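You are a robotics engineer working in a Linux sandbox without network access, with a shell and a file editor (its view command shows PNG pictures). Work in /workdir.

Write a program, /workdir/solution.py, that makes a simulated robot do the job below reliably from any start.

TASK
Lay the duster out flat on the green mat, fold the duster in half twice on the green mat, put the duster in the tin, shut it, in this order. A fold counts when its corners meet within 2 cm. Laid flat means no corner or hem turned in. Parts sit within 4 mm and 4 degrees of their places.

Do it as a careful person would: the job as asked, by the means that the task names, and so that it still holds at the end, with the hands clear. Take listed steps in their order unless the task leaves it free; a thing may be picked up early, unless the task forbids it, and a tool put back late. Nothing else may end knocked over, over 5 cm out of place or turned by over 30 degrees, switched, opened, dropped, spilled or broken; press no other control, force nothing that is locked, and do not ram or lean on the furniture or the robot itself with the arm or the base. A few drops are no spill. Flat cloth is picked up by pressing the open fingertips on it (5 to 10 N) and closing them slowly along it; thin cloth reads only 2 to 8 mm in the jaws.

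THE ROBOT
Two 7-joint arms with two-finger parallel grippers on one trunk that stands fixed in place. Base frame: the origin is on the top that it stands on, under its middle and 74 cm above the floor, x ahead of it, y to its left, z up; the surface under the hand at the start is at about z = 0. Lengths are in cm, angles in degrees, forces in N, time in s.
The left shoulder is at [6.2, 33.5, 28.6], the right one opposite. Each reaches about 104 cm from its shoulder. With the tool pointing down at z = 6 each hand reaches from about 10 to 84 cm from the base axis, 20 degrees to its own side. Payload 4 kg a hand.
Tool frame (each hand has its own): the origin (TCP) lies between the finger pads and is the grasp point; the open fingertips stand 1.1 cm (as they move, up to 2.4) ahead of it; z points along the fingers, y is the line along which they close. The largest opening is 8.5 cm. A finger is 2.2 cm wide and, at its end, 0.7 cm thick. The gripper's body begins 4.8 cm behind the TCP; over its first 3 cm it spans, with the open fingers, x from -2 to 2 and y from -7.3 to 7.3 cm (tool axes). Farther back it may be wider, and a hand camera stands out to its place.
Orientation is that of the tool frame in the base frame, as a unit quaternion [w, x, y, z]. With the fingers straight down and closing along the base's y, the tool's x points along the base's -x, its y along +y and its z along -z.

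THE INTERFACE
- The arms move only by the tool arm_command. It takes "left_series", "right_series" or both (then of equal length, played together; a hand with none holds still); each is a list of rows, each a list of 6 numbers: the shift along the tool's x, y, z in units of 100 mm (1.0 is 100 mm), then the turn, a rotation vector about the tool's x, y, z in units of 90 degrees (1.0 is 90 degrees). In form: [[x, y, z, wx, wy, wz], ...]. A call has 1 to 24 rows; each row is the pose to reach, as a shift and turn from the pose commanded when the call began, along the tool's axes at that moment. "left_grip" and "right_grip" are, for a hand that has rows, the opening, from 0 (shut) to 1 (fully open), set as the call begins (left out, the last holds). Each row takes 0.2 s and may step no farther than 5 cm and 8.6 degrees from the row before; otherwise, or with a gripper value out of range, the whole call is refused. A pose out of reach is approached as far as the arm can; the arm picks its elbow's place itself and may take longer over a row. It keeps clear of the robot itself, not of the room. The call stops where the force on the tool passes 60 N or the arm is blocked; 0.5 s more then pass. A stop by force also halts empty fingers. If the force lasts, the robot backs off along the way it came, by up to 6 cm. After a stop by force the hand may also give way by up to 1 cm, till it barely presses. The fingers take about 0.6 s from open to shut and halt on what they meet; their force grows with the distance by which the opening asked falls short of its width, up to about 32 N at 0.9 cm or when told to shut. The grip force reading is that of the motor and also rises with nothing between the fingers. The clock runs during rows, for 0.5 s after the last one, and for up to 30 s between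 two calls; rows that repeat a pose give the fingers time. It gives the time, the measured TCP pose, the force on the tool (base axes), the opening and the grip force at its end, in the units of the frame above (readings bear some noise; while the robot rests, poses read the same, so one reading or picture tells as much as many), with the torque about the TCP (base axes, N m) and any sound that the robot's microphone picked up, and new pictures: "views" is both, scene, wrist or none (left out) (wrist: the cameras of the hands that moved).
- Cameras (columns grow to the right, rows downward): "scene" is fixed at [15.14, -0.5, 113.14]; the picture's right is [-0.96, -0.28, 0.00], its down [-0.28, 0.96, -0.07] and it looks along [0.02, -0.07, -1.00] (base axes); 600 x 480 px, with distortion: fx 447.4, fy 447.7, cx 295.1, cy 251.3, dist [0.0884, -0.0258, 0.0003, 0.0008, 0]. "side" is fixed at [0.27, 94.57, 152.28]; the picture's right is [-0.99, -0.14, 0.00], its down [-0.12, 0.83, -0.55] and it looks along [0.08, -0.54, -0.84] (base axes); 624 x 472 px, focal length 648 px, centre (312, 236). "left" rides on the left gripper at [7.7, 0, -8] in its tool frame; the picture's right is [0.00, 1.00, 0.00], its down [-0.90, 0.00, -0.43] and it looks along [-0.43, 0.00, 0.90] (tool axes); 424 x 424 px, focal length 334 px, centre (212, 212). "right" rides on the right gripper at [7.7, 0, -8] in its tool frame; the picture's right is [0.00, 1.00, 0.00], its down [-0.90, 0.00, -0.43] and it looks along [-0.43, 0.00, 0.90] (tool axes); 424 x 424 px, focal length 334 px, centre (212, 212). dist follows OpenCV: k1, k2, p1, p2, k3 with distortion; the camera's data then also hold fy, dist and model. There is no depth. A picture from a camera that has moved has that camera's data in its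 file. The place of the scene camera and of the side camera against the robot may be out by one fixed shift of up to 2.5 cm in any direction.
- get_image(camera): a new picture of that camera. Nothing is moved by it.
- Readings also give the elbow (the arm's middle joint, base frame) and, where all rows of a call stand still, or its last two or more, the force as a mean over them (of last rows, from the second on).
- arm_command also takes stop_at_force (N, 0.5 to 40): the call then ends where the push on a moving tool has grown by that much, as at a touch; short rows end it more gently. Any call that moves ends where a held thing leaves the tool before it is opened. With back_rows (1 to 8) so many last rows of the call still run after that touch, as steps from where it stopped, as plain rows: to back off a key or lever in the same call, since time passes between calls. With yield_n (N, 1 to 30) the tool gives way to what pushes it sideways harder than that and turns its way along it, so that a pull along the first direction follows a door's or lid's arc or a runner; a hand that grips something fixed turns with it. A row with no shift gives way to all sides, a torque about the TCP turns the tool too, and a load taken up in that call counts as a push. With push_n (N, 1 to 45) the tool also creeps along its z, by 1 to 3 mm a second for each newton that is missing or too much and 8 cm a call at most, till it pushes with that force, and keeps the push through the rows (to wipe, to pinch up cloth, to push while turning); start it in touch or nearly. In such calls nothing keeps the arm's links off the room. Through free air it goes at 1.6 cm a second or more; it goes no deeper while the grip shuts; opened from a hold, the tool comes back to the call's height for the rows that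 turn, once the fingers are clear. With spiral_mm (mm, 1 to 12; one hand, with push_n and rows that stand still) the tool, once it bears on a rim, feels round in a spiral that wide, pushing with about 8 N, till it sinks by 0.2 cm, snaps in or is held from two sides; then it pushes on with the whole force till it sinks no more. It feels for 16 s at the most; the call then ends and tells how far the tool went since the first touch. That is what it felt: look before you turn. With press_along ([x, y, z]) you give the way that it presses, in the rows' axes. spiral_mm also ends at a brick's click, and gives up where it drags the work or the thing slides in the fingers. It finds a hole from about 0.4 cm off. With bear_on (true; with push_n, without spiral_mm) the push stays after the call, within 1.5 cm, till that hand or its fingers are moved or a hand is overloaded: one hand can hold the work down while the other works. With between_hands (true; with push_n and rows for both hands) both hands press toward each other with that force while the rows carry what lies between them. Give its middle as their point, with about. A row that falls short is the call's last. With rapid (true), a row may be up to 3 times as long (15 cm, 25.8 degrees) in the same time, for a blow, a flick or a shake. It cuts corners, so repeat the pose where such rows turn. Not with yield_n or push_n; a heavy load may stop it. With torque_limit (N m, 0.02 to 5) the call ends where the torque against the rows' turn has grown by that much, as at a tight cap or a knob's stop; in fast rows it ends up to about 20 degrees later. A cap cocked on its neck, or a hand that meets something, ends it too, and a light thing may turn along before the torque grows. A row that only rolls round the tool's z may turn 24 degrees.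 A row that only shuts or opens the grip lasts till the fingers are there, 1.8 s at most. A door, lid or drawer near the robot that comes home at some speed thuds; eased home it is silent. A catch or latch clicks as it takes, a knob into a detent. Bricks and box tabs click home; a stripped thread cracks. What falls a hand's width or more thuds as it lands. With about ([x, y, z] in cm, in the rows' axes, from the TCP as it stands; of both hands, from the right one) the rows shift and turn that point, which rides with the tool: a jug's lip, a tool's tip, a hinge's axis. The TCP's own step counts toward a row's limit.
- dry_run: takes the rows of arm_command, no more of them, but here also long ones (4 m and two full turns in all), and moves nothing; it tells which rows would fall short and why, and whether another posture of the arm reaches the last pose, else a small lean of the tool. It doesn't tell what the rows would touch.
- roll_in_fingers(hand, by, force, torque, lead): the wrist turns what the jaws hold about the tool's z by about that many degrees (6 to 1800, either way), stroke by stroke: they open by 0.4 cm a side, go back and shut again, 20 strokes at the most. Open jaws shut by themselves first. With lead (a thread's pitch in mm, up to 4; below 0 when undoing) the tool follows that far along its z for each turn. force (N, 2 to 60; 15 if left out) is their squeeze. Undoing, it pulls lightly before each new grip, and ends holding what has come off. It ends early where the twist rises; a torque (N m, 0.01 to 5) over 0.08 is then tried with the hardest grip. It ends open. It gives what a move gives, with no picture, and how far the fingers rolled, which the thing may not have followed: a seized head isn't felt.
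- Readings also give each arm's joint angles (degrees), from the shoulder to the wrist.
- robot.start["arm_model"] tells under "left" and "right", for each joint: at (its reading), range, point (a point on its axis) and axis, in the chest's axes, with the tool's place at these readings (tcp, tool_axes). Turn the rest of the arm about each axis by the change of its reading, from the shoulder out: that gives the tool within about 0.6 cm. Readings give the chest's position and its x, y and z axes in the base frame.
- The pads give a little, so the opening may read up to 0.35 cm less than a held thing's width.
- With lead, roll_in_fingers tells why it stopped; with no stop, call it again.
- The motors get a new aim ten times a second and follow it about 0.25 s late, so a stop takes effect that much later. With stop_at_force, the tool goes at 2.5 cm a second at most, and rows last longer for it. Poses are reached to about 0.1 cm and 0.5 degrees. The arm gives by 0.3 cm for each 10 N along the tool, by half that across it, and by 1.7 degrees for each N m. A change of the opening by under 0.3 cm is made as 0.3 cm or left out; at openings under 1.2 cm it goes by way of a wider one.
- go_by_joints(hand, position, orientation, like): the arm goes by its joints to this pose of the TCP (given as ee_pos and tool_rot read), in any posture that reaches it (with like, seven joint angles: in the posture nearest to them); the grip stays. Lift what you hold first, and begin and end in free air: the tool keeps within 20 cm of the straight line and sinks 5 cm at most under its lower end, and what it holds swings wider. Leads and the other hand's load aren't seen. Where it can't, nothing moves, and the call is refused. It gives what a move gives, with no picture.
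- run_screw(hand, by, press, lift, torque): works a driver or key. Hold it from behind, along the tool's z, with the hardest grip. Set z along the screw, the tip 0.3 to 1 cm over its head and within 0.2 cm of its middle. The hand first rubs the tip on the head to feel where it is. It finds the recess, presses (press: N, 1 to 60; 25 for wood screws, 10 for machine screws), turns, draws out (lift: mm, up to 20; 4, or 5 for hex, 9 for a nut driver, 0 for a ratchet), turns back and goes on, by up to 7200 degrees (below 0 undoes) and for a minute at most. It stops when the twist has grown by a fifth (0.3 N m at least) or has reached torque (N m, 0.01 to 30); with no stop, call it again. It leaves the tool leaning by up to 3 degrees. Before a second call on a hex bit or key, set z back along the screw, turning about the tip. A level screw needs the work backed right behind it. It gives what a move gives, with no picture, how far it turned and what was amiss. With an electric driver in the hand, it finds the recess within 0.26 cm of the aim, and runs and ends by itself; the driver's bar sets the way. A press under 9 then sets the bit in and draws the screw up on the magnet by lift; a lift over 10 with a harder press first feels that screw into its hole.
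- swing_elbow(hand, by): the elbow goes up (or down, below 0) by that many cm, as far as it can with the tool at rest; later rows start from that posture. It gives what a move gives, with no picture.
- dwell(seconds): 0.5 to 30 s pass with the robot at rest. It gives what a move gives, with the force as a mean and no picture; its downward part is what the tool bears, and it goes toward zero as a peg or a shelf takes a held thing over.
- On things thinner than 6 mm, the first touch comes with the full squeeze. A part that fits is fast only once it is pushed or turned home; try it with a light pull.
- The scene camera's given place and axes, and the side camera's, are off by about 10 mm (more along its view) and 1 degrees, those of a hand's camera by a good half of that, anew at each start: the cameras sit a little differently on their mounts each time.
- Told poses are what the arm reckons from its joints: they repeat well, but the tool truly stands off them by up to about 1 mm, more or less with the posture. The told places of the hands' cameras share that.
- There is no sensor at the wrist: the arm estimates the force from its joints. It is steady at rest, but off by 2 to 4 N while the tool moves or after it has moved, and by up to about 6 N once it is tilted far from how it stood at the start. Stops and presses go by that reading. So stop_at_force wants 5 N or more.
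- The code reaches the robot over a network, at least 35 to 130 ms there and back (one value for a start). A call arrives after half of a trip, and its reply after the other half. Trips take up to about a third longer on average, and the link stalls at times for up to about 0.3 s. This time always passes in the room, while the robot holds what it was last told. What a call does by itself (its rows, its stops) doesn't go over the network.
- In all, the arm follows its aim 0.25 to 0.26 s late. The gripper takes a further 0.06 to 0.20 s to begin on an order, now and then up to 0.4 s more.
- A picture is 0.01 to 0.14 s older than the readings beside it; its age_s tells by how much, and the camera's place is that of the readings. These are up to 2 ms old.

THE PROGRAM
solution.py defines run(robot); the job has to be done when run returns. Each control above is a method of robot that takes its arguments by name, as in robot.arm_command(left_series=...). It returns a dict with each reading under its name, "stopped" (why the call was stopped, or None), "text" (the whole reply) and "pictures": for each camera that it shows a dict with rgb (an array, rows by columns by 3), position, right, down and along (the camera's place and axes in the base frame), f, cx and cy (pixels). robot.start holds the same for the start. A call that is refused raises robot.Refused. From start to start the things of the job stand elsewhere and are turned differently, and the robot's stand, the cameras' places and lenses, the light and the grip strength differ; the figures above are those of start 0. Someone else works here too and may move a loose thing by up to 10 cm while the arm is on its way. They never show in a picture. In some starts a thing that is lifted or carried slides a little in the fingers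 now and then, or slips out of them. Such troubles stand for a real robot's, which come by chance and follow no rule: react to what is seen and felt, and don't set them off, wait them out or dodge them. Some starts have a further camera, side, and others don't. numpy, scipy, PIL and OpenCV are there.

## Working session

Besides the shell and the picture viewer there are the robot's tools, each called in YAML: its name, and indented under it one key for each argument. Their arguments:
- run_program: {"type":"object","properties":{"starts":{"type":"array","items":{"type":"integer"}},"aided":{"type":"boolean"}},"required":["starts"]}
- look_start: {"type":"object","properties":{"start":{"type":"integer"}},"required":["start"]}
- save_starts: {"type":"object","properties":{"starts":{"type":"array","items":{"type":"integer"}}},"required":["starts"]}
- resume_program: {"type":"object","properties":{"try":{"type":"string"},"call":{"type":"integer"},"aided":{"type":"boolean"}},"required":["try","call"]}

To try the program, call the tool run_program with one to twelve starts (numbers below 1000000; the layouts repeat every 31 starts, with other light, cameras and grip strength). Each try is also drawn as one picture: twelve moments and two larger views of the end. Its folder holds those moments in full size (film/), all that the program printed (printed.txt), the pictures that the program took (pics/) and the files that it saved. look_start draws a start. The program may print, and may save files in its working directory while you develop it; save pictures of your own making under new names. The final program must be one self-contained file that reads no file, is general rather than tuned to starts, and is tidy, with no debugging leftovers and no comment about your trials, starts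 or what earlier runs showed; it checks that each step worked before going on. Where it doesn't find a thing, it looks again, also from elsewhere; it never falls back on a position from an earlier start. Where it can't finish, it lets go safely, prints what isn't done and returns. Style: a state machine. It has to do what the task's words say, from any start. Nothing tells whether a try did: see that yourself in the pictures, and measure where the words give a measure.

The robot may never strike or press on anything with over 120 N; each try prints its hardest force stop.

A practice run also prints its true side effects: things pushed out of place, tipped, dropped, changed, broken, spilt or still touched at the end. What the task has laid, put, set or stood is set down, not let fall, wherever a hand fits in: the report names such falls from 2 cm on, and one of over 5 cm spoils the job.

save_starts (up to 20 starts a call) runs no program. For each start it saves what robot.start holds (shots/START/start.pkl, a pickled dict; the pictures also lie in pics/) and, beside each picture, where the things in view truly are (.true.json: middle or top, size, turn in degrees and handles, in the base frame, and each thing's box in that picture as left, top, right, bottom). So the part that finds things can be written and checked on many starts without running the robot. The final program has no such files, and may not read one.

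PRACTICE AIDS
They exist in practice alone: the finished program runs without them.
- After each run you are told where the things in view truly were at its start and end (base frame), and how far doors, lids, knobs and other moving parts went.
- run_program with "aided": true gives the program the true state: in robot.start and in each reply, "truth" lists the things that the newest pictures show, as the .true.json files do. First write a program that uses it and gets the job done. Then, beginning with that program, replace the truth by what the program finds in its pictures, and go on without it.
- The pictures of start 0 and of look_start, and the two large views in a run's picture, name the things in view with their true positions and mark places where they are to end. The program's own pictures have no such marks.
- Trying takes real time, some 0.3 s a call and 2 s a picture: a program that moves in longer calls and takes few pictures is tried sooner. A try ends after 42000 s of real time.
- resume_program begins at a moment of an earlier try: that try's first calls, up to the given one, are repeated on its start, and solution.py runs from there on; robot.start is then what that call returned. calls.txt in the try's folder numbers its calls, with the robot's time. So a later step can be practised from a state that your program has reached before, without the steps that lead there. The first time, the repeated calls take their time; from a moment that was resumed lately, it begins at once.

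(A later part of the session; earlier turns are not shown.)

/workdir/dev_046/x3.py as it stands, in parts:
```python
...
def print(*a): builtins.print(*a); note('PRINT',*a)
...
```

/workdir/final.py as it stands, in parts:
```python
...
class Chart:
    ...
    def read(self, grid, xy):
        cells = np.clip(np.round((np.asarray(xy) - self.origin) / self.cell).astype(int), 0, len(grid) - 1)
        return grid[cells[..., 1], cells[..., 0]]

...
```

```bash
cd /workdir && cat > t36.py <<'EOF'
# packet pinch: parameters, widths, corner spread before and after
import sys,glob,re,ast,numpy as np
np.set_printoptions(precision=1,suppress=True,floatmode='fixed',sign=' ',linewidth=200)
for r in sys.argv[1:]:
  for d in sorted(glob.glob(f'runs/{r}_start*'),key=lambda s:int(s.split('start')[-1])):
    try: L=open(d+'/log.txt').read().split('\n')
    except: continue
    st=None; D0=D1=None; ws=[]; par=None; hang=None; seq=[]; order=None; pend=False; done=False; S=''
    for l in L:
        if l.startswith('STATE'):
            if st=='stow' and par: done=True
            st=l.split()[1]; pend=True
        if done and st!='check_tin': break
        if l.startswith('>> S'): S=l[3:5]
        m=re.match(r'(\d+) \w+ t=',l)
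        if m: push='push_n' in l
        if l.startswith('    r [') and st=='stow':
            p=np.array(ast.literal_eval(l[6:l.index(']')+1])); w=float(l.split(' w ')[1].split()[0]); F=ast.literal_eval(l[l.index('F [')+2:].split(']')[0]+']')
            if push and hang is None: seq.append((w,F[1],p[1],p[2]))
        if l.startswith('== pinch') and st=='stow' and 'right' in l:
            m=re.match(r'== pinch \[\. right (\[.*?\]) (\S+) (\S+)',l); P0=ast.literal_eval(m[1]); par=f'o{m[2][:3]} p{m[3][:4]} tilt{np.hypot(*P0[4:]):.1f}'; ws.append(w); sq=seq; seq=[]
        if l.startswith('    T'):
            T=np.array(ast.literal_eval(l[6:l.index(' top')])); D=np.linalg.norm(T[:,None]-T,axis=-1).max()
            if st=='stow' and D0 is None: D0=D; T0=T
            if st=='stow' and par and p[2]>18 and hang is None: hang=(T[:,2]-p[2]).min(); wh=w
            if st in('stow','check_tin') and hang and p[2]<6 or st=='check_tin': D1=D; T1=T
    if par and D1 and hang:
        M=lambda T:np.linalg.norm(T[:,None,:2]-T[:,:2],axis=-1)
        print(d[5:8],d[14:].ljust(3),S,par,'w',ws,wh,'hang%.1f'%hang,'D %.1f -> %.1f'%(D0,D1),'chg %.1f'%abs(M(T1)-M(T0)).max(),' '.join(f'{a:.1f}({b:.0f})' for a,b,c,z in sq[:-1]))
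EOF
python3 t36.py 036 037 038 039 040 041 042 044 046 | cut -c1-190
```

```text
036 0   S2 o6.2 p10.0 tilt2.0 w [1.12] 1.12 hang-20.5 D 2.9 -> 12.4 chg 8.4 6.3(-2) 6.4(3) 6.4(3) 5.6(6) 4.8(9) 4.0(7) 3.0(6) 2.2(6) 1.5(5) 1.1(2)
036 1   S1 o5.2 p10.0 tilt2.0 w [0.41] 0.27 hang-14.9 D 4.2 -> 9.3 chg 8.6 5.3(-2) 5.4(4) 5.4(2) 4.6(6) 3.8(8) 3.0(9) 2.2(7) 1.2(4) 0.4(2)
036 2   S1 o5.2 p12.0 tilt2.0 w [0.25, 0.2, 0.2] 0.2 hang-20.8 D 16.9 -> 13.2 chg 9.9 5.3(-3) 5.5(-3) 5.5(-5) 4.8(-4) 3.8(-6) 3.1(-4) 2.4(-3) 1.5(-3) 0.5(-1)
036 3   S1 o5.2 p10.0 tilt2.0 w [1.0] 1.0 hang-14.4 D 4.5 -> 3.3 chg 0.6 5.3(1) 5.4(-2) 5.4(-2) 4.6(-6) 3.8(-7) 2.9(-5) 1.9(-4) 1.3(-3) 1.0(-3)
036 4   S2 o6.2 p10.0 tilt2.0 w [0.79] 0.79 hang-2.6 D 3.7 -> 3.5 chg 1.1 6.3(0) 6.4(-7) 6.4(-5) 5.6(-7) 4.7(-6) 3.8(-5) 2.8(-8) 1.9(-4) 1.4(-6) 0.8(-4)
036 5   S1 o5.2 p12.0 tilt2.0 w [0.29, 0.32, 0.29] 0.29 hang-19.4 D 13.5 -> 16.8 chg 6.8 5.2(-2) 5.4(-2) 5.4(-2) 4.6(-4) 3.8(-3) 3.0(-1) 2.2(-1) 1.3(-1) 0.5(-0)
036 6   S1 o5.2 p10.0 tilt2.0 w [0.82] 0.82 hang-13.8 D 3.1 -> 2.9 chg 0.8 5.3(1) 5.3(-3) 5.3(1) 4.7(-5) 3.7(-8) 2.7(-6) 2.0(-2) 1.2(-3) 0.9(-3)
036 7   S1 o5.2 p10.0 tilt2.0 w [0.55] 0.55 hang-14.4 D 5.4 -> 3.8 chg 3.4 5.3(3) 5.3(-4) 5.3(-2) 4.6(-9) 3.7(-7) 2.8(-4) 2.1(-4) 1.4(-4) 0.6(-2)
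036 9   S2 o6.2 p10.0 tilt2.0 w [0.68] 0.68 hang-1.6 D 3.3 -> 4.5 chg 1.4 6.3(-1) 6.4(4) 6.4(4) 5.6(6) 4.7(10) 4.0(10) 3.1(10) 2.2(8) 1.6(6) 0.7(4)
036 14  S1 o5.2 p12.0 tilt2.0 w [0.32, 0.32, 0.32] 0.32 hang-15.1 D 1.6 -> 6.7 chg 6.3 5.4(-2) 5.6(-0) 5.6(-4) 4.7(-4) 3.9(-3) 3.1(-2) 2.3(-0) 1.4(-2) 0.6(-2)
036 19  S1 o5.2 p10.0 tilt2.0 w [0.92] 0.36 hang-15.9 D 1.0 -> 2.8 chg 1.8 5.3(-0) 5.5(6) 5.4(4) 4.6(9) 4.0(10) 3.1(10) 2.3(10) 1.4(7) 1.1(3)
036 21  S1 o5.2 p11.0 tilt2.0 w [0.25, 0.68] 0.65 hang-21.1 D 18.7 -> 16.4 chg 10.3 5.3(-1) 5.4(5) 5.4(5) 4.6(7) 3.8(9) 3.0(10) 2.2(10) 1.3(6) 0.7(6)
037 8   S1 o5.2 p10.0 tilt2.0 w [0.83] 0.83 hang-14.1 D 0.9 -> 1.5 chg 0.7 5.3(-1) 5.4(-5) 5.3(-4) 4.6(-9) 3.7(-11) 2.7(-11) 2.1(-10) 1.2(-6) 1.0(-2)
037 10  S1 o5.2 p10.0 tilt2.0 w [0.68] 0.65 hang-16.4 D 2.2 -> 2.3 chg 1.1 5.2(-1) 5.4(3) 5.4(2) 4.6(5) 3.8(10) 3.0(8) 2.1(9) 1.3(4) 1.0(4)
037 12  S1 o5.2 p12.0 tilt2.0 w [0.33, 0.35, 0.8] 0.8 hang-16.1 D 1.3 -> 14.8 chg 14.4 5.3(-2) 5.5(-2) 5.5(-3) 4.7(-5) 3.9(-2) 3.1(-0) 2.2(-2) 1.3(-1) 0.8(-0)
037 16  S2 o6.2 p10.0 tilt2.0 w [0.46] 0.46 hang-1.9 D 3.7 -> 3.6 chg 1.0 6.3(1) 6.4(-4) 6.4(-4) 5.6(-9) 4.7(-11) 3.8(-10) 2.9(-7) 2.0(-4) 1.2(-4) 0.6(-4)
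037 18  S1 o5.2 p11.0 tilt2.0 w [0.35, 0.88] 0.45 hang-16.3 D 3.1 -> 3.7 chg 2.9 5.4(1) 5.5(-4) 5.5(-6) 4.7(-9) 3.9(-9) 3.1(-10) 2.3(-11) 1.4(-6) 0.9(-4)
037 20  S1 o5.2 p12.0 tilt2.0 w [0.28, 0.31, 0.28] 0.28 hang-15.5 D 4.3 -> 5.1 chg 1.9 5.4(-1) 5.4(6) 5.4(6) 4.6(7) 3.8(12) 3.1(11) 2.3(11) 1.4(7) 0.5(6)
037 22  S1 o5.2 p12.0 tilt2.0 w [0.29, 0.29, 0.29] 0.29 hang-21.0 D 15.8 -> 18.7 chg 5.4 5.3(-0) 5.4(-2) 5.4(-4) 4.5(-8) 3.8(-2) 3.0(-1) 2.2(-2) 1.3(-2) 0.4(2)
037 24  S1 o5.2 p10.0 tilt2.0 w [0.92] 0.92 hang-16.2 D 1.0 -> 4.9 chg 4.6 5.4(-1) 5.6(-4) 5.5(-5) 4.7(-9) 3.8(-8) 3.1(-7) 2.3(-10) 1.4(-9) 1.1(-3)
037 25  S1 o5.2 p10.0 tilt2.0 w [1.04] 1.04 hang-16.6 D 8.9 -> 16.9 chg 16.7 5.4(-4) 5.5(3) 5.4(2) 4.6(5) 3.9(8) 3.1(7) 2.2(7) 1.3(3) 1.0(2)
037 26  S1 o5.2 p10.0 tilt2.0 w [0.73] 0.73 hang-15.5 D 1.0 -> 5.1 chg 4.8 5.3(-1) 5.4(-5) 5.3(-2) 4.7(-9) 3.8(3) 2.8(-12) 2.0(-2) 1.2(-7) 0.7(-3)
038 0   S1 o6.2 p10.0 tilt6.0 w [0.96] 0.92 hang-12.9 D 4.3 -> 2.3 chg 1.9 6.4(-4) 6.4(-8) 5.7(-9) 5.0(-8) 4.3(-10) 3.4(-9) 2.8(-11) 2.2(-9) 1.6(-7) 1.2(-5)
038 3   S0 o5.2 p10.0 tilt6.0 w [1.04] 1.04 hang-14.0 D 1.6 -> 1.5 chg 0.5 5.3(-1) 5.4(-4) 4.6(-6) 3.8(-6) 2.9(-7) 1.9(-3) 1.4(-7) 1.1(-3)
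038 7   S0 o5.2 p10.0 tilt6.0 w [0.97] 0.97 hang-13.9 D 1.6 -> 2.5 chg 1.1 5.3(1) 5.3(-2) 4.5(-7) 3.6(-8) 2.9(-5) 1.9(-1) 1.5(-3) 1.1(0)
038 8   S0 o5.2 p10.0 tilt6.0 w [1.04] 1.04 hang-13.5 D 2.5 -> 2.7 chg 1.1 5.3(-2) 5.3(-6) 4.6(-8) 3.7(-9) 3.0(-10) 2.1(-7) 1.4(-8) 1.1(-7)
038 12  S0 o5.2 p10.0 tilt6.0 w [0.95] 0.68 hang-14.1 D 1.9 -> 2.7 chg 0.9 5.3(-3) 5.3(-6) 4.5(-7) 3.8(-7) 2.9(-8) 1.9(-4) 1.3(-5) 1.1(-4)
038 14  S1 o6.2 p10.0 tilt6.0 w [0.59] 0.59 hang-12.4 D 1.3 -> 1.2 chg 0.7 6.4(-4) 6.4(-8) 5.8(-12) 5.0(-10) 4.2(-11) 3.3(-11) 2.7(-10) 1.9(-7) 1.4(-7) 0.7(-6)
039 0   S0 o5.2 p10.0 tilt5.8 w [0.72] 0.68 hang-13.6 D 2.4 -> 2.5 chg 0.3 5.3(-3) 4.6(-11) 3.8(-8) 2.9(-8) 2.2(-4) 1.4(-7) 1.0(-4)
039 6   S0 o5.2 p10.0 tilt5.8 w [1.09] 1.09 hang-13.0 D 2.3 -> 1.6 chg 1.0 5.3(-4) 4.5(-7) 3.7(-3) 2.8(-5) 1.9(-1) 1.4(-4) 1.1(-2)
039 8   S0 o5.2 p10.0 tilt5.8 w [0.65] 0.61 hang-13.4 D 2.1 -> 3.4 chg 2.4 5.3(-4) 4.6(-11) 3.7(-12) 2.8(-10) 2.0(-6) 1.3(-6) 0.7(-7)
039 10  S0 o5.2 p10.0 tilt5.8 w [0.68] 0.65 hang-13.5 D 2.7 -> 3.2 chg 0.5 5.3(-4) 4.6(-7) 3.6(-7) 2.7(-8) 2.0(-3) 1.2(-4) 0.8(-6)
039 12  S0 o5.2 p10.0 tilt5.8 w [0.6] 0.6 hang-13.6 D 2.3 -> 2.5 chg 0.3 5.3(-4) 4.5(-8) 3.8(-8) 2.9(-9) 1.9(-1) 1.3(-4) 0.7(-2)
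039 26  S0 o5.2 p10.0 tilt5.8 w [0.59] 0.59 hang-13.2 D 3.9 -> 4.6 chg 2.1 5.3(-3) 4.6(-10) 3.6(-8) 2.7(-6) 2.1(-3) 1.2(-2) 0.6(-1)
040 125 S0 o5.2 p10.0 tilt5.8 w [1.0] 1.0 hang-21.0 D 3.0 -> 17.0 chg 16.1 5.3(-2) 4.7(-9) 3.8(-8) 3.0(-10) 2.2(-6) 1.5(-5) 1.0(-5)
040 126 S1 o6.2 p10.0 tilt5.0 w [0.47] 0.47 hang-14.8 D 2.4 -> 2.5 chg 1.9 6.3(-1) 5.8(-6) 5.0(-8) 4.1(-6) 3.5(-6) 2.8(-3) 2.0(-1) 1.4(-2) 0.5(0)
040 128 S0 o5.2 p10.0 tilt5.8 w [0.6] 0.6 hang-15.1 D 1.8 -> 2.6 chg 1.2 5.3(-2) 4.6(-10) 3.7(-8) 2.6(-5) 2.0(-5) 1.1(-5) 0.6(1)
040 129 S1 o6.2 p10.0 tilt5.0 w [0.81] 0.64 hang-12.6 D 2.2 -> 2.4 chg 0.5 6.3(-2) 5.8(-9) 5.1(-8) 4.2(-8) 3.3(-7) 2.7(-3) 2.0(-2) 1.4(-3) 1.0(-3)
040 135 S0 o5.2 p10.0 tilt5.8 w [1.09] 1.09 hang-14.8 D 2.2 -> 2.6 chg 0.6 5.3(-0) 4.7(-9) 3.8(-8) 2.9(-8) 2.1(-4) 1.4(-6) 1.1(-3)
040 140 S0 o5.8 p10.0 tilt5.3 w [0.36, 0.4] 0.4 hang-12.7 D 2.9 -> 2.4 chg 1.2 5.9(-4) 5.2(-8) 4.5(-8) 3.4(-8) 2.8(-2) 1.8(-4) 1.3(-5) 0.4(-3)
040 141 S1 o6.2 p10.0 tilt5.0 w [0.78] 0.78 hang-14.1 D 2.1 -> 3.2 chg 2.1 6.4(-3) 5.8(-10) 5.1(-12) 4.4(-11) 3.6(-8) 2.7(-5) 2.0(-5) 1.5(-7) 0.8(-6)
040 143 S0 o5.2 p10.0 tilt5.8 w [0.56] 0.56 hang-14.5 D 2.7 -> 3.0 chg 1.0 5.3(-2) 4.7(-7) 3.9(-9) 3.1(-8) 2.2(-6) 1.5(-4) 0.7(-2)
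040 144 S1 o6.2 p10.0 tilt5.0 w [0.52] 0.52 hang-12.3 D 3.1 -> 3.0 chg 0.3 6.3(-3) 5.8(-9) 5.0(-10) 4.3(-11) 3.4(-10) 2.9(-9) 2.2(-4) 1.4(-4) 0.9(-4)
040 145 S0 o5.8 p10.0 tilt5.3 w [0.36, 0.53] 0.53 hang-11.3 D 2.5 -> 11.9 chg 10.8 5.9(-2) 5.3(-9) 4.5(-11) 3.6(-10) 2.6(-7) 2.0(-6) 1.4(-7) 0.8(-5)
040 146 S1 o6.2 p10.0 tilt5.0 w [1.15] 1.21 hang-13.9 D 2.0 -> 2.3 chg 0.4 6.3(-4) 5.7(-10) 5.0(-6) 4.1(-8) 3.2(-5) 2.6(-5) 1.8(-5) 1.5(-6) 1.2(-5)
042 126 S1 o6.8 p10.0 tilt4.6 w [0.36, 0.44] 0.44 hang-11.2 D 1.6 -> 3.2 chg 2.3 7.0(-2) 6.4(-9) 5.6(-3) 4.9(-6) 4.0(-4) 3.5(-7) 2.7(-4) 2.2(-2) 1.5(-5) 0.6(2)
042 128 S0 o5.2 p10.0 tilt5.8 w [0.44] 0.4 hang-13.5 D 2.5 -> 3.9 chg 2.9 5.3(-2) 4.6(-7) 3.8(-6) 2.9(-8) 2.0(-3) 1.3(-5) 1.2(2)
042 129 S1 o6.2 p10.0 tilt5.0 w [0.53] 0.53 hang-13.8 D 2.2 -> 2.5 chg 0.3 6.4(-2) 5.8(-8) 5.0(-5) 4.1(-5) 3.4(-7) 2.5(-3) 2.0(-4) 1.3(-8) 0.9(-2)
042 135 S0 o5.2 p10.0 tilt5.8 w [0.41] 0.41 hang-13.2 D 2.4 -> 2.5 chg 0.6 5.3(-2) 4.6(-10) 3.8(-9) 3.0(-5) 2.1(-5) 1.4(-2) 0.6(-5)
042 140 S0 o5.2 p10.0 tilt5.8 w [0.53] 0.49 hang-14.7 D 3.1 -> 5.1 chg 4.2 5.3(-2) 4.6(-10) 3.6(-9) 2.7(-9) 1.9(-6) 1.3(-4) 0.6(-4)
042 141 S1 o6.2 p10.0 tilt5.0 w [0.67] 0.59 hang-14.2 D 1.8 -> 3.0 chg 1.2 6.3(-3) 5.8(-12) 5.0(-8) 4.2(-8) 3.4(-9) 2.5(-2) 2.1(-5) 1.3(-6) 0.8(-3)
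042 143 S0 o5.2 p10.0 tilt5.8 w [0.84] 0.81 hang-13.4 D 1.7 -> 2.3 chg 0.6 5.3(-2) 4.8(-8) 3.9(-8) 3.1(-8) 2.2(-4) 1.3(-6) 1.1(-4)
042 144 S1 o6.2 p10.0 tilt5.0 w [0.52] 0.52 hang-13.1 D 2.3 -> 2.2 chg 0.1 6.3(-2) 5.9(-12) 5.1(-9) 4.4(-12) 3.6(-10) 2.8(-6) 2.2(-5) 1.6(-8) 1.0(-6)
042 145 S0 o5.2 p10.0 tilt5.8 w [0.53] 0.53 hang-12.6 D 2.2 -> 1.9 chg 0.7 5.3(-3) 4.7(-11) 3.5(-2) 2.8(-10) 1.9(-4) 1.4(-6) 0.6(-5)
042 146 S1 o7.4 p10.0 tilt4.2 w [0.31, 0.37, 0.43] 0.43 hang-9.9 D 1.2 -> 2.7 chg 2.3 7.5(-1) 6.9(-8) 6.2(-6) 5.4(-8) 4.5(-8) 3.9(-5) 3.2(-5) 2.6(-4) 1.8(-4) 1.2(-3) 0.5(-2)
044 155 S0 o5.7 p10.0 tilt5.4 w [0.76] 0.72 hang-14.1 D 2.2 -> 1.4 chg 1.5 5.8(-4) 5.1(-9) 4.3(-7) 3.3(-5) 2.8(-5) 2.0(-3) 1.5(-4) 1.0(-4)
044 157 S0 o5.7 p10.0 tilt5.4 w [0.33] 0.33 hang-12.3 D 1.2 -> 2.6 chg 1.7 5.8(-2) 5.1(-8) 4.4(-8) 3.7(-6) 2.8(-5) 2.1(-5) 1.4(-2) 0.6(-3)
044 158 S1 o5.7 p15.0 tilt5.4 w [0.97] 0.97 hang-14.5 D 1.3 -> 1.5 chg 0.4 5.8(-3) 5.2(-14) 4.5(-13) 3.7(-14) 2.9(-11) 2.0(-8) 1.5(-7) 1.2(-7)
044 160 S1 o5.7 p15.0 tilt5.4 w [1.05] 1.05 hang-14.2 D 1.0 -> 1.4 chg 0.6 5.9(-2) 5.3(-10) 4.6(-10) 3.8(-8) 3.0(-9) 2.2(-5) 1.6(-6) 1.1(-3)
044 161 S0 o5.7 p10.0 tilt5.4 w [0.43] 0.4 hang-11.7 D 2.3 -> 3.3 chg 2.7 5.8(-2) 5.3(-12) 4.3(-9) 3.4(-8) 2.7(-5) 2.0(-2) 1.2(-4) 0.5(-4)
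044 162 S0 o5.7 p10.0 tilt5.4 w [0.72] 0.72 hang-13.6 D 2.1 -> 2.1 chg 1.5 5.8(-1) 5.1(-7) 4.3(-6) 3.5(-8) 2.7(-2) 1.8(-6) 1.4(-5) 0.8(-4)
044 163 S1 o5.7 p15.0 tilt5.4 w [0.36] 0.36 hang-14.5 D 1.4 -> 1.3 chg 0.5 5.8(-3) 5.3(-12) 4.4(-10) 3.5(-8) 2.6(-7) 2.0(-5) 1.2(-6) 0.4(-3)
044 165 S1 o5.7 p15.0 tilt5.4 w [1.03] 1.03 hang-13.8 D 1.1 -> 1.3 chg 0.9 5.9(-4) 5.2(-13) 4.5(-15) 3.8(-14) 2.9(-6) 2.0(-7) 1.5(-9) 1.1(-7)
044 167 S0 o5.7 p10.0 tilt5.4 w [0.8] 0.76 hang-14.0 D 3.3 -> 2.6 chg 0.9 5.8(-3) 5.1(-9) 4.2(-7) 3.4(-6) 2.7(-6) 2.0(-4) 1.4(-2) 0.8(-3)
044 169 S0 o5.7 p10.0 tilt5.4 w [0.43] 0.41 hang-12.5 D 1.4 -> 2.9 chg 1.7 5.8(-2) 5.2(-7) 4.5(-8) 3.3(-1) 3.0(1) 1.8(-0) 1.2(-2) 0.6(-1)
044 173 S1 o5.7 p15.0 tilt5.4 w [0.48] 0.48 hang-12.6 D 1.7 -> 2.5 chg 2.2 5.8(-3) 5.3(-11) 4.5(-6) 3.7(-12) 3.0(-6) 2.1(-6) 1.6(-6) 1.3(-1)
044 181 S1 o5.7 p15.0 tilt5.4 w [0.61] 0.61 hang-13.4 D 4.0 -> 3.4 chg 1.8 5.9(-4) 5.3(-12) 4.6(-11) 3.8(-11) 3.0(-12) 2.2(-5) 1.6(-6) 0.8(-5)
046 192 S0 o5.9 p15.0 tilt5.2 w [0.41, 0.67] 0.67 hang-11.2 D 2.0 -> 3.4 chg 2.7 5.9(-3) 5.4(-10) 4.6(-13) 3.9(-10) 3.0(-9) 2.3(-7) 1.6(-6) 0.7(-3)
046 254 S0 o5.9 p15.0 tilt5.2 w [0.53, 0.84] 0.84 hang-12.3 D 1.8 -> 2.8 chg 1.3 6.0(-3) 5.5(-12) 4.8(-13) 3.5(-0) 3.0(-6) 2.2(-1) 1.5(-4) 0.8(-4)
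```

```bash
cd /workdir; ls; wc -l dev/*.py | tail -60; cat mk.sh; cat dev/core.py
```

```text
__pycache__
c.py
cal1.pkl
cal31.pkl
cal35.pkl
cal4.pkl
cal8.pkl
common.py
dev
dev_016
dev_025
dev_028
dev_029
dev_030
dev_031
dev_037
dev_038
dev_039
dev_040
dev_041
dev_043
dev_044
dev_045
dev_046
drift.py
e.py
e1.py
e2.py
e3.py
f19.txt
f3.txt
ff.sh
final.py
fl.py
k1.py
k2.py
k3.py
k4.py
k5.py
ld.py
lg.py
m.png
m0.png
m1.png
m2.png
mk.sh
mon.py
o.py
off.py
pics
pk.py
runs
shots
show.py
show2.py
sl.py
solution.py
st.py
start0
sub.py
sw.py
t1.py
t10.py
t11.py
t12.py
t13.py
t14.py
t15.py
t16.py
t17.py
t18.py
t19.py
t2.py
t20.py
t21.py
t22.py
t23.py
t24.py
t25.py
t26.py
t27.py
t28.py
t29.py
t3.py
t30.py
t31.py
t32.py
t33.py
t34.py
t35.py
t36.py
t4.py
t5.py
t6.py
t7.py
t8.py
t9.py
tr.py
v.py
w.py
z.py
   219 dev/arms.py
   133 dev/cloth.py
   241 dev/core.py
    51 dev/eyes.py
    91 dev/fake.py
   183 dev/flat.py
    50 dev/fold.py
    60 dev/fold2.py
    40 dev/fold3.py
    47 dev/fold4.py
     1 dev/full.py
   242 dev/hands.py
    62 dev/lay1.py
    12 dev/lid1.py
    21 dev/lid2.py
   191 dev/main.py
    70 dev/s10.py
    55 dev/s11.py
    50 dev/sc1.py
    86 dev/sc2.py
   126 dev/scene.py
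   206 dev/sight.py
    28 dev/spy.py
    33 dev/st4.py
    43 dev/st5.py
    24 dev/st6.py
    43 dev/st7.py
    50 dev/st8.py
    37 dev/st9.py
   154 dev/tin.py
   134 dev/tri.py
   100 dev/two.py
    68 dev/x3.py
  2951 total
cd /workdir/dev; cat core.py sight.py cloth.py arms.py eyes.py scene.py hands.py flat.py fold.py tin.py main.py > ../final.py
if [ -n "$1" ]; then cat ../final.py spy.py x3.py $1.py > ../solution.py; else cp ../final.py ../solution.py; fi; cd ..; python3 -m py_compile solution.py
from collections import namedtuple
from itertools import product

import cv2
import numpy as np
from scipy.ndimage import gaussian_filter1d, maximum_filter1d
from scipy.optimize import least_squares, minimize
from scipy.spatial.transform import Rotation as Rot

# ---------------------------------------------------------------- geometry

HANDS = ("left", "right")
OTHER = {"left": "right", "right": "left"}
SHOULDER = {"left": np.array([6.0, 33.0, 28.6]), "right": np.array([6.0, -33.0, 28.6])}
UPPER_ARM, FOREARM, WRIST_TO_TCP = 42.1, 31.5, 31.0
JOINT_SIGNS = np.array([-1, 1, 1, 1, 1, 1, 1])
TCP_TO_TIP = 2.3
FULL_OPENING, FINGER, FINGER_LINK = 8.5, 0.7, 5.7
SAFE_GAP = 2.5
UP = np.array([0, 0, 1.0, 0, 0, 0])

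# Balls that enclose the hand: x, y, z in the tool frame, and radius.
HAND_BALLS = np.array([
    [0, 1.8, 0.6, 1.3], [0, -1.8, 0.6, 1.3], [0, 2.4, -2.2, 1.7], [0, -2.4, -2.2, 1.7],
    [0, 4.6, -6.3, 2.5], [0, -4.6, -6.3, 2.5], [0, 0, -6.3, 2.8], [0, 0, -11, 4.4], [-4.2, 0, -10.5, 2.6],
    [7.9, 0, -9.3, 2.2], [4.8, 2.6, -15, 2.7], [4.8, -2.6, -15, 2.7],
    [0, 0, -17.5, 4.3], [0, 0, -24, 4.3], [0, 0, -31, 5.5]])

# The robot's fixed parts as rods: one end, other end, radius.
FIXED_RODS = [((6, 33, 0), (6, 33, 16), 4.8), ((6, -33, 0), (6, -33, 16), 4.8),
              ((6, 33, 16), (6, 33, 29), 6.2), ((6, -33, 16), (6, -33, 29), 6.2),
              ((0, 0, -1), (0, 0, 0), 5.6), ((0, 0, 0), (0, 0, 9), 3.2), ((6.6, -2.2, 12), (6.6, 2.2, 12), 1.5),
              ((6.6, 2.2, 12), (-10, 2.2, 12), 1.5), ((6.6, -2.2, 12), (-10, -2.2, 12), 1.5),
              ((0, 0, 12), (-16, 0, 74), 2.8)]


def unit(deg):
    return np.array([np.cos(np.radians(deg)), np.sin(np.radians(deg))])


def heading(v):
    return np.degrees(np.arctan2(v[1], v[0]))


def nearest(angle, to, period=360):
    return to + (angle - to + period / 2) % period - period / 2


def dist(a, b):
    return float(np.linalg.norm(np.asarray(a, float) - b))


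def pose(xy, z, yaw, lean=0.0, toward=0.0):
    """Fingertip place, heading of the hand's camera side, and lean of the hand's body."""
    return np.r_[xy[0], xy[1], z, yaw, lean * unit(toward)]


def turned(p, xy, turn):
    """Pose p, taken level to another place and turned about the upright."""
    return pose(xy, p[2], p[3] + turn, np.hypot(*p[4:]), heading(p[4:]) + turn)


def lean_matrix(p):
    return Rot.from_rotvec(np.c_[-p[:, 5], p[:, 4], np.zeros(len(p))], degrees=True).as_matrix()


def frames(poses):
    """TCP places and tool rotations of poses."""
    p = np.atleast_2d(poses)
    turn = Rot.from_euler("z", p[:, 3:4], degrees=True).as_matrix() * [1, -1, -1]
    rot = lean_matrix(p) @ turn
    return p[:, :3] - TCP_TO_TIP * rot[:, :, 2], rot


def posture(hand, poses):
    """Elbow-up joint angles (degrees, signs of the left arm), elbows and wrists of poses."""
    tcp, rot = frames(poses)
    wrist = tcp - WRIST_TO_TCP * rot[:, :, 2]
    v = wrist - SHOULDER[hand]
    span = np.linalg.norm(v, axis=1)
    swing = np.arctan2(v[:, 1], v[:, 0])
    bend = np.arccos(np.clip((span**2 - UPPER_ARM**2 - FOREARM**2) / (2 * UPPER_ARM * FOREARM), -1, 1))
    lift = np.arccos(v[:, 2] / span) - np.arctan2(FOREARM * np.sin(bend), UPPER_ARM + FOREARM * np.cos(bend))
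    upper = Rot.from_euler("ZY", np.c_[swing, lift]).as_matrix()[:, :, 2]
    m = Rot.from_euler("ZY", np.c_[swing, lift + bend]).as_matrix().transpose(0, 2, 1) @ (rot * [-1, -1, 1])
    angles = np.c_[-swing, lift, 0 * lift, bend, np.arctan2(m[:, 1, 2], m[:, 0, 2]),
                   np.arccos(np.clip(m[:, 2, 2], -1, 1)), np.arctan2(m[:, 2, 1], -m[:, 2, 0])]
    angles = np.degrees(angles)
    angles[:, 6] = nearest(angles[:, 6], -angles[:, 0] - np.atleast_2d(poses)[:, 3])
    return angles, SHOULDER[hand] + UPPER_ARM * upper, wrist


def foresee(hand, angles, poses):
    """Joint angles and elbows along poses, each reached with the least motion of the joints, as the arm does it."""
    q, course = np.radians(angles) * JOINT_SIGNS, []
    for wrist, goal in zip(posture(hand, poses)[2], frames(poses)[1] * [-1, -1, 1]):
        for _ in range(2):
            rot, axes = np.eye(3), []
            for k, angle in enumerate(q):
                axes.append(rot[:, 2 - k % 2])
                rot = Rot.from_rotvec(angle * axes[-1]).as_matrix() @ rot
            elbow, fore = SHOULDER[hand] + UPPER_ARM * axes[2], FOREARM * axes[4]
            levers = [elbow + fore - SHOULDER[hand]] * 3 + [fore] + [0 * fore] * 3
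            error = np.r_[wrist - elbow - fore, Rot.from_matrix(goal @ rot.T).as_rotvec()]
            q = q + np.linalg.pinv(np.c_[np.cross(axes, levers), axes].T) @ error
        course.append(np.r_[np.degrees(q) * JOINT_SIGNS, elbow])
    return np.hsplit(np.array(course), [7])


def unwound(hand, poses):
    """Poses with their yaw counted so that the last joint is within half a turn of its middle."""
    p = np.array(poses, float)
    p[..., 3] += 360 * np.round(posture(hand, p)[0][:, 6] / 360).reshape(p.shape[:-1])
    return p


def roll_excess(hand, xy, yaw):
    """By how much an upright hand's yaw has to change for its last joint to stay well within range."""
    roll = posture(hand, pose(xy, 10, yaw))[0][0, 6]
    return roll - np.clip(roll, -155, 155)


def joint_margin(hand, poses):
    """Degrees left to the nearest joint limit or awkward posture."""
    q = posture(hand, poses)[0]
    return np.min([141 - q[:, 3], q[:, 3] - 15, q[:, 5] - 8, 114 - q[:, 5],
                   170 - abs(q[:, 6]), 110 - abs(q[:, 4])], axis=0)


def balls_round(hand, tcp, rot, elbow):
    """Centres (pose, ball, xyz) and radii of balls round the hand, forearm and upper arm."""
    wrist = tcp - WRIST_TO_TCP * rot[:, :, 2]
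    parts = [tcp[:, None] + np.einsum("nij,bj->nbi", rot, HAND_BALLS[:, :3]),
             np.stack([wrist + (elbow - wrist) * t for t in (0.25, 0.5, 0.75, 1)], 1),
             np.stack([elbow + (SHOULDER[hand] - elbow) * t for t in (0.2, 0.4, 0.6)], 1)]
    return np.concatenate(parts, 1), np.r_[HAND_BALLS[:, 3], 4.5, 4.5, 5.5, 6.5, 6.0, 5.5, 5.5]


def arm_balls(hand, poses, elbow=None):
    return balls_round(hand, *frames(poses), posture(hand, poses)[1] if elbow is None else np.atleast_2d(elbow))


def swept_balls(hand, stops):
    """Balls round the arm while its joints turn evenly from one set of angles to the next."""
    q = np.linspace(stops[:-1], stops[1:], 20).reshape(-1, 7) * JOINT_SIGNS
    upper = Rot.from_euler("ZYZ", q[:, :3], degrees=True)
    fore = upper * Rot.from_euler("YZ", q[:, 3:5], degrees=True)
    rot = (fore * Rot.from_euler("YZ", q[:, 5:], degrees=True)).as_matrix() * [-1, -1, 1]
    elbow = SHOULDER[hand] + upper.apply([0, 0, UPPER_ARM])
    return balls_round(hand, elbow + fore.apply([0, 0, FOREARM]) + WRIST_TO_TCP * rot[:, :, 2], rot, elbow)


def rod_distance(points, a, b):
    a, ab = np.asarray(a, float), np.subtract(b, a)
    t = np.clip((points - a) @ ab / (ab @ ab), 0, 1)
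    return np.linalg.norm(points - a - t[..., None] * ab, axis=-1)


def ball_gap(first, second):
    (a, ra), (b, rb) = first, second
    gaps = np.linalg.norm(a[:, :, None] - b[:, None], axis=-1) - ra[:, None] - rb
    return gaps.min(axis=(1, 2))


class Rect:
    """A rectangle that lies level, with the height of its top."""

    def __init__(self, centre, yaw, size, top=0.0):
        self.centre, self.yaw, self.top = np.array(centre[:2], float), float(yaw), top
        self.size = np.broadcast_to(np.asarray(size, float), 2)

    def axes(self):
        return np.array([unit(self.yaw), unit(self.yaw + 90)])

    def at(self, u, v):
        return self.centre + np.array([u, v]) @ self.axes()

    def facing(self, yaw):
        """The same rectangle, with its first axis the one nearest to yaw."""
        quarters = round((nearest(self.yaw, yaw, 90) - self.yaw) / 90)
        return Rect(self.centre, self.yaw + 90 * quarters, np.roll(self.size, quarters), self.top)

    def corners(self):
        return np.array([self.at(*(self.size / 2 * s)) for s in ((1, 1), (-1, 1), (-1, -1), (1, -1))])

    def rim(self, count=3):
        """Points round the outline, so many to a side."""
        corners = self.corners()
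        return np.vstack([np.linspace(a, b, count, endpoint=False) for a, b in zip(corners, np.roll(corners, -1, 0))])

    def outside(self, xy):
        """Signed distance of points from the outline, below zero inside."""
        d = abs((np.asarray(xy)[..., :2] - self.centre) @ self.axes().T) - self.size / 2
        return np.linalg.norm(np.maximum(d, 0), axis=-1) + np.minimum(d.max(axis=-1), 0)

    def gap(self, points):
        return np.hypot(np.maximum(self.outside(points), 0), np.maximum(points[..., 2] - self.top, 0))


def clearance(hand, poses, boxes=()):
    """Smallest gap of the arm to the table, the robot's fixed parts, its own upper arm and boxes."""
    centres, radii = arm_balls(hand, poses)
    n = len(HAND_BALLS)
    gaps = [(centres[:, 2:, 2] - radii[2:]).min(1) + 1.0,
            ball_gap((centres[:, :n - 1], radii[:n - 1]), (centres[:, -3:], radii[-3:]))]
    gaps += [(rod_distance(centres[:, :-2], a, b) - r - radii[:-2]).min(1) for a, b, r in FIXED_RODS]
    gaps += [(box.gap(centres) - radii).min(1) for box in boxes]
    return np.min(gaps, axis=0)


def room_for(hand, poses, boxes, other=None):
    """Gap (cm) of poses to everything, the other arm's balls included; limits count as gaps."""
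    gaps = [clearance(hand, poses, boxes), 1 + joint_margin(hand, poses) / 3,
            (56 - np.linalg.norm(np.atleast_2d(poses)[:, 4:], axis=1)) / 4]
    if other is not None:
        gaps.append(ball_gap(arm_balls(hand, poses), other))
    return np.min(gaps, axis=0)


SWERVES = np.array([(0, 0, 0, yaw, x, y) for yaw in range(-40, 41, 20) for x in range(-40, 41, 8)
                    for y in range(-40, 41, 8) if np.hypot(x, y) <= 42], float)
SWERVE_COST = ((SWERVES / [1, 1, 1, 40, 24, 24])**2).sum(1)
SWERVE_STEP = (SWERVES[:, None, 3:] - SWERVES[:, 3:]) / [20, 8, 8]
SWERVE_STEP = np.where(abs(SWERVE_STEP).max(-1) > 1, np.inf, 0.4 * (SWERVE_STEP**2).sum(-1))


def swerve(hand, poses, boxes, other, fixed_end):
    """Leans and turns the hand along a fingertip path as little as keeps the arm clear."""
    cost, came_from = np.where(SWERVE_COST == 0, 0, np.inf), []
    for i in range(1, len(poses)):
        beside = other and (other[0][[min(i, len(other[0]) - 1)]], other[1])
        room = room_for(hand, poses[i] + SWERVES, boxes, beside)
        total = cost[:, None] + SWERVE_STEP
        came_from.append(total.argmin(0))
        cost = total.min(0) + SWERVE_COST + 3 * np.maximum(SAFE_GAP - room, 0)**2
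    chosen = [SWERVE_COST.argmin() if fixed_end else cost.argmin()]
    for back in came_from[::-1]:
        chosen.append(back[chosen[-1]])
    offsets = SWERVES[chosen[::-1]]
    offsets[1:-1] = (offsets[:-2] + 2 * offsets[1:-1] + offsets[2:]) / 4
    return poses + offsets
```

```bash
cd /workdir; cat dev/main.py
```

```text
# ---------------------------------------------------------------- the job

MOST_STEPS = 48
LEFT_TO_DO = {"find_things": 0, "make_room": 0, "spread": 0, "fold_once": 1, "fold_twice": 1, "check_folds": 1,
              "put_back": 2, "stow": 2, "check_tin": 2, "shut": 3, "check_lid": 3}
STEPS = ("laying the duster flat on the mat", "folding it twice", "putting it in the tin", "shutting the tin")


class Job:
    """The state machine. Each state looks whether the step before it has worked, acts, and names the next."""

    def __init__(self, robot):
        self.robot, self.arms = robot, Arms(robot)
        self.eyes = Eyes(robot, self.arms)
        self.scene = Scene(self.arms, self.eyes)
        self.hands = Hands(self.arms, self.eyes, self.scene)
        self.spreader = Spreader(self.hands)
        self.tin_moves = self.untucks = self.drags = self.lays = self.tugs = self.rubs = self.idle = self.troubles = 0
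        self.least_flaw = np.inf
        self.flat = self.tin_home = None
        self.pressed_home = False

    def run(self):
        state = "find_things"
        for _ in range(MOST_STEPS):
            try:
                state, self.troubles = getattr(self, state)(), 0
            except (Trouble, self.robot.Refused) as trouble:
                print(f"{state}: {trouble}")
                self.troubles += 1
                self.let_go()
                state = "spread" if state == "fold_once" else state
            if state == "done":
                return
        print("Not done:", ", ".join(STEPS[LEFT_TO_DO[state]:]))

    def let_go(self):
        """Sets down whatever the hands still hold and takes them clear."""
        arms = self.arms
        try:
            for hand in HANDS:
                if not arms.holds(hand):
                    arms.hold([hand], 1, grip={hand: max(arms.width(hand), 2.5)})
                    if arms.where(hand)[2] < 8:
                        self.hands.lift(hand)
            holding = [hand for hand in HANDS if arms.holds(hand)]
            if len(holding) == 1 and arms.where(holding[0])[2] > 8 and arms.width(holding[0]) < 2:
                self.scene.park(OTHER[holding[0]])
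                self.spreader.trail(holding[0], self.scene.mat.yaw - 105, hanging=True)
            elif holding:
                arms.move({hand: arms.where(hand) * (1 - UP) + 1.5 * UP for hand in holding}, step=0.5, stop_at_force=5)
                arms.hold(holding, 2, grip={hand: arms.width(hand) + 2.2 for hand in holding})
                self.hands.lift(*holding)
        except (Trouble, self.robot.Refused):
            arms.hold(HANDS, 2, grip=dict.fromkeys(HANDS, 4.0))
        self.scene.mind(*(box for box in (self.scene.tin, self.scene.lid) if box))

    def start_over(self):
        self.least_flaw, self.tugs, self.lays = np.inf, 0, self.lays + 2
        return "make_room"

    def shift_tin(self, zones, worth):
        """Moves the tin out of some zones, as near its own place as they allow; False if it may stay."""
        scene = self.scene
        scene.measure(scene.tin)
        self.tin_home = self.tin_home or Rect(scene.tin.centre, scene.tin.yaw, TIN_SIDE)
        goal, gain = free_place(scene.tin, self.tin_home, scene.lid, zones)
        self.tin_moves = self.tin_moves + 1 if gain > worth and self.tin_moves < 3 else 0
        if self.tin_moves:
            move_tin(self.arms, scene, goal)
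        return self.tin_moves > 0

    def find_things(self):
        self.arms.set_posture("right", PARK["right"])
        self.scene.find_mat()
        self.scene.find_boxes()
        return "make_room"

    def make_room(self):
        mat = self.scene.mat
        zones = [Rect(mat.at(5, -2), mat.yaw, mat.size + [10, 12]), Rect(mat.at(0, -30), mat.yaw, (28, 24))]
        return "make_room" if self.shift_tin(zones, 12) else "spread"

    def spread(self):
        spreader, mat, outline = self.spreader, self.scene.mat, self.scene.find_duster()
        sheet = outline.fit((SIDE, SIDE))
        tips = outline.corner_tips(sheet)
        share, (slack, bulge) = outline.share(sheet), outline.flaws(tips)
        flaw = max(slack, 1.4 * bulge, 40 * (0.985 - share))
        self.idle = self.idle + 1 if flaw > self.least_flaw - 0.15 else 0
        self.least_flaw, self.tugs = min(flaw, self.least_flaw), self.tugs + 1
        placed = spare(sheet, mat) > -0.4 - 0.15 * self.tugs
        allowed = 3.2 if self.idle >= 3 else min(1.0 + 0.15 * (self.lays + self.tugs) + 1.0 * (not placed), 3.2)
        blunt = [tip for tip in tips if 0 < tip.quality < 0.55]
        if flaw < 2.5 and blunt and self.rubs < 2:
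            self.rubs += 1
            spreader.rub_out(outline, min(blunt, key=lambda tip: tip.quality), 2.6 if self.rubs == 1 else 0.8)
            return "spread"
        if flaw < allowed and placed:
            self.flat = outline, tips
            return "fold_once"
        if flaw < allowed and self.tugs < 12:
            self.least_flaw = np.inf
            spreader.place(outline, sheet, tips)
        elif flaw < 7.5 and bulge < 2.9 and self.idle < (3 if flaw < 3.2 else 2) and self.tugs < 10:
            spreader.smooth(outline, sheet, tips, self.idle + self.troubles)
        else:
            self.least_flaw, self.tugs = np.inf, 0
            self.open_heap(outline, share)
        return "spread"

    def open_heap(self, outline, share):
        """Frees a corner of a heap, draws it out by that, or lays it anew by two corners, as far as it has got."""
        spreader, mat = self.spreader, self.scene.mat
        before_mat = outline.centre[1] < mat.centre[1] - (22 if self.drags or not self.untucks else 10)
        front = outline.tip_near(outline.farthest(mat.yaw + 75).place, 4)
        if before_mat and self.drags == 0 and self.untucks < 2 and (front is None or front.quality < 0.86):
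            self.untucks += 1
            return spreader.untuck(outline)
        heaped = before_mat or self.scene.tin.outside(outline.centre) < 0
        pair = None if heaped else spreader.plan_lay(outline, self.lays > 0 and share < 0.62, self.troubles)
        if pair:
            self.lays += 1
            spreader.lay(outline, pair)
        else:
            self.drags += 1
            spreader.drag(outline, self.drags - 1)

    def fold_once(self):
        self.tugs = 0
        fold_sheet(self.hands, *self.flat)
        return "fold_twice"

    def folded_shape(self, outline, length):
        """The rectangle that the duster fills when folded to a length, or None where its corners do not meet."""
        shape = outline.fit((FOLDED, length))
        short, over = outline.misfit(shape)
        return shape if short < 2.2 and over < 1.5 else None

    def fold_twice(self):
        mat, outline = self.scene.mat, self.scene.find_duster()
        strip = outline.fit((SIDE, FOLDED)).facing(mat.yaw + 90)
        short, over = outline.misfit(strip)
        if strip.size[0] < SIDE or mat.outside(strip.corners()).max() > 2.5 or over > 2 or short > 5.5 - self.tugs:
            return self.start_over()
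        if short > 1.6 + self.tugs / 2:
            self.tugs += 1
            straighten_strip(self.spreader, outline, strip)
            return "fold_twice"
        fold_strip(self.hands, outline, strip)
        return "check_folds"

    def check_folds(self):
        return "put_back" if self.folded_shape(self.scene.find_duster(), FOLDED) else self.start_over()

    def put_back(self):
        return "put_back" if self.shift_tin([Rect(self.scene.duster, self.scene.mat.yaw, FOLDED + 3)], 3) else "stow"

    def stow(self):
        outline = self.scene.find_duster()
        packet = self.folded_shape(outline, FOLDED)
        if packet is None:
            return self.start_over()
        stow_packet(self.hands, outline, packet.facing(self.scene.mat.yaw - 90))
        return "check_tin"

    def check_tin(self):
        sight = self.scene.measure(self.scene.tin)
        return "shut" if lies_in_tin(sight, self.scene.tin) else self.start_over()

    def shut(self):
        self.scene.measure(self.scene.lid)
        self.pressed_home = put_lid_on(self.arms, self.scene)
        return "check_lid"

    def check_lid(self):
        tin, lid, knob = self.scene.tin, self.scene.lid, self.scene.find_knob()
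        if self.pressed_home and dist(knob, tin.centre) < 1.2:
            return "done"
        self.pressed_home = False
        if tin.outside(knob) < TIN_SIDE / np.sqrt(2) and dist(knob, lid.centre) > 3:
            take_lid_off(self.arms, self.scene, knob)
            return "check_lid"
        lid.centre = knob
        return "check_tin"


def run(robot):
    Job(robot).run()
```

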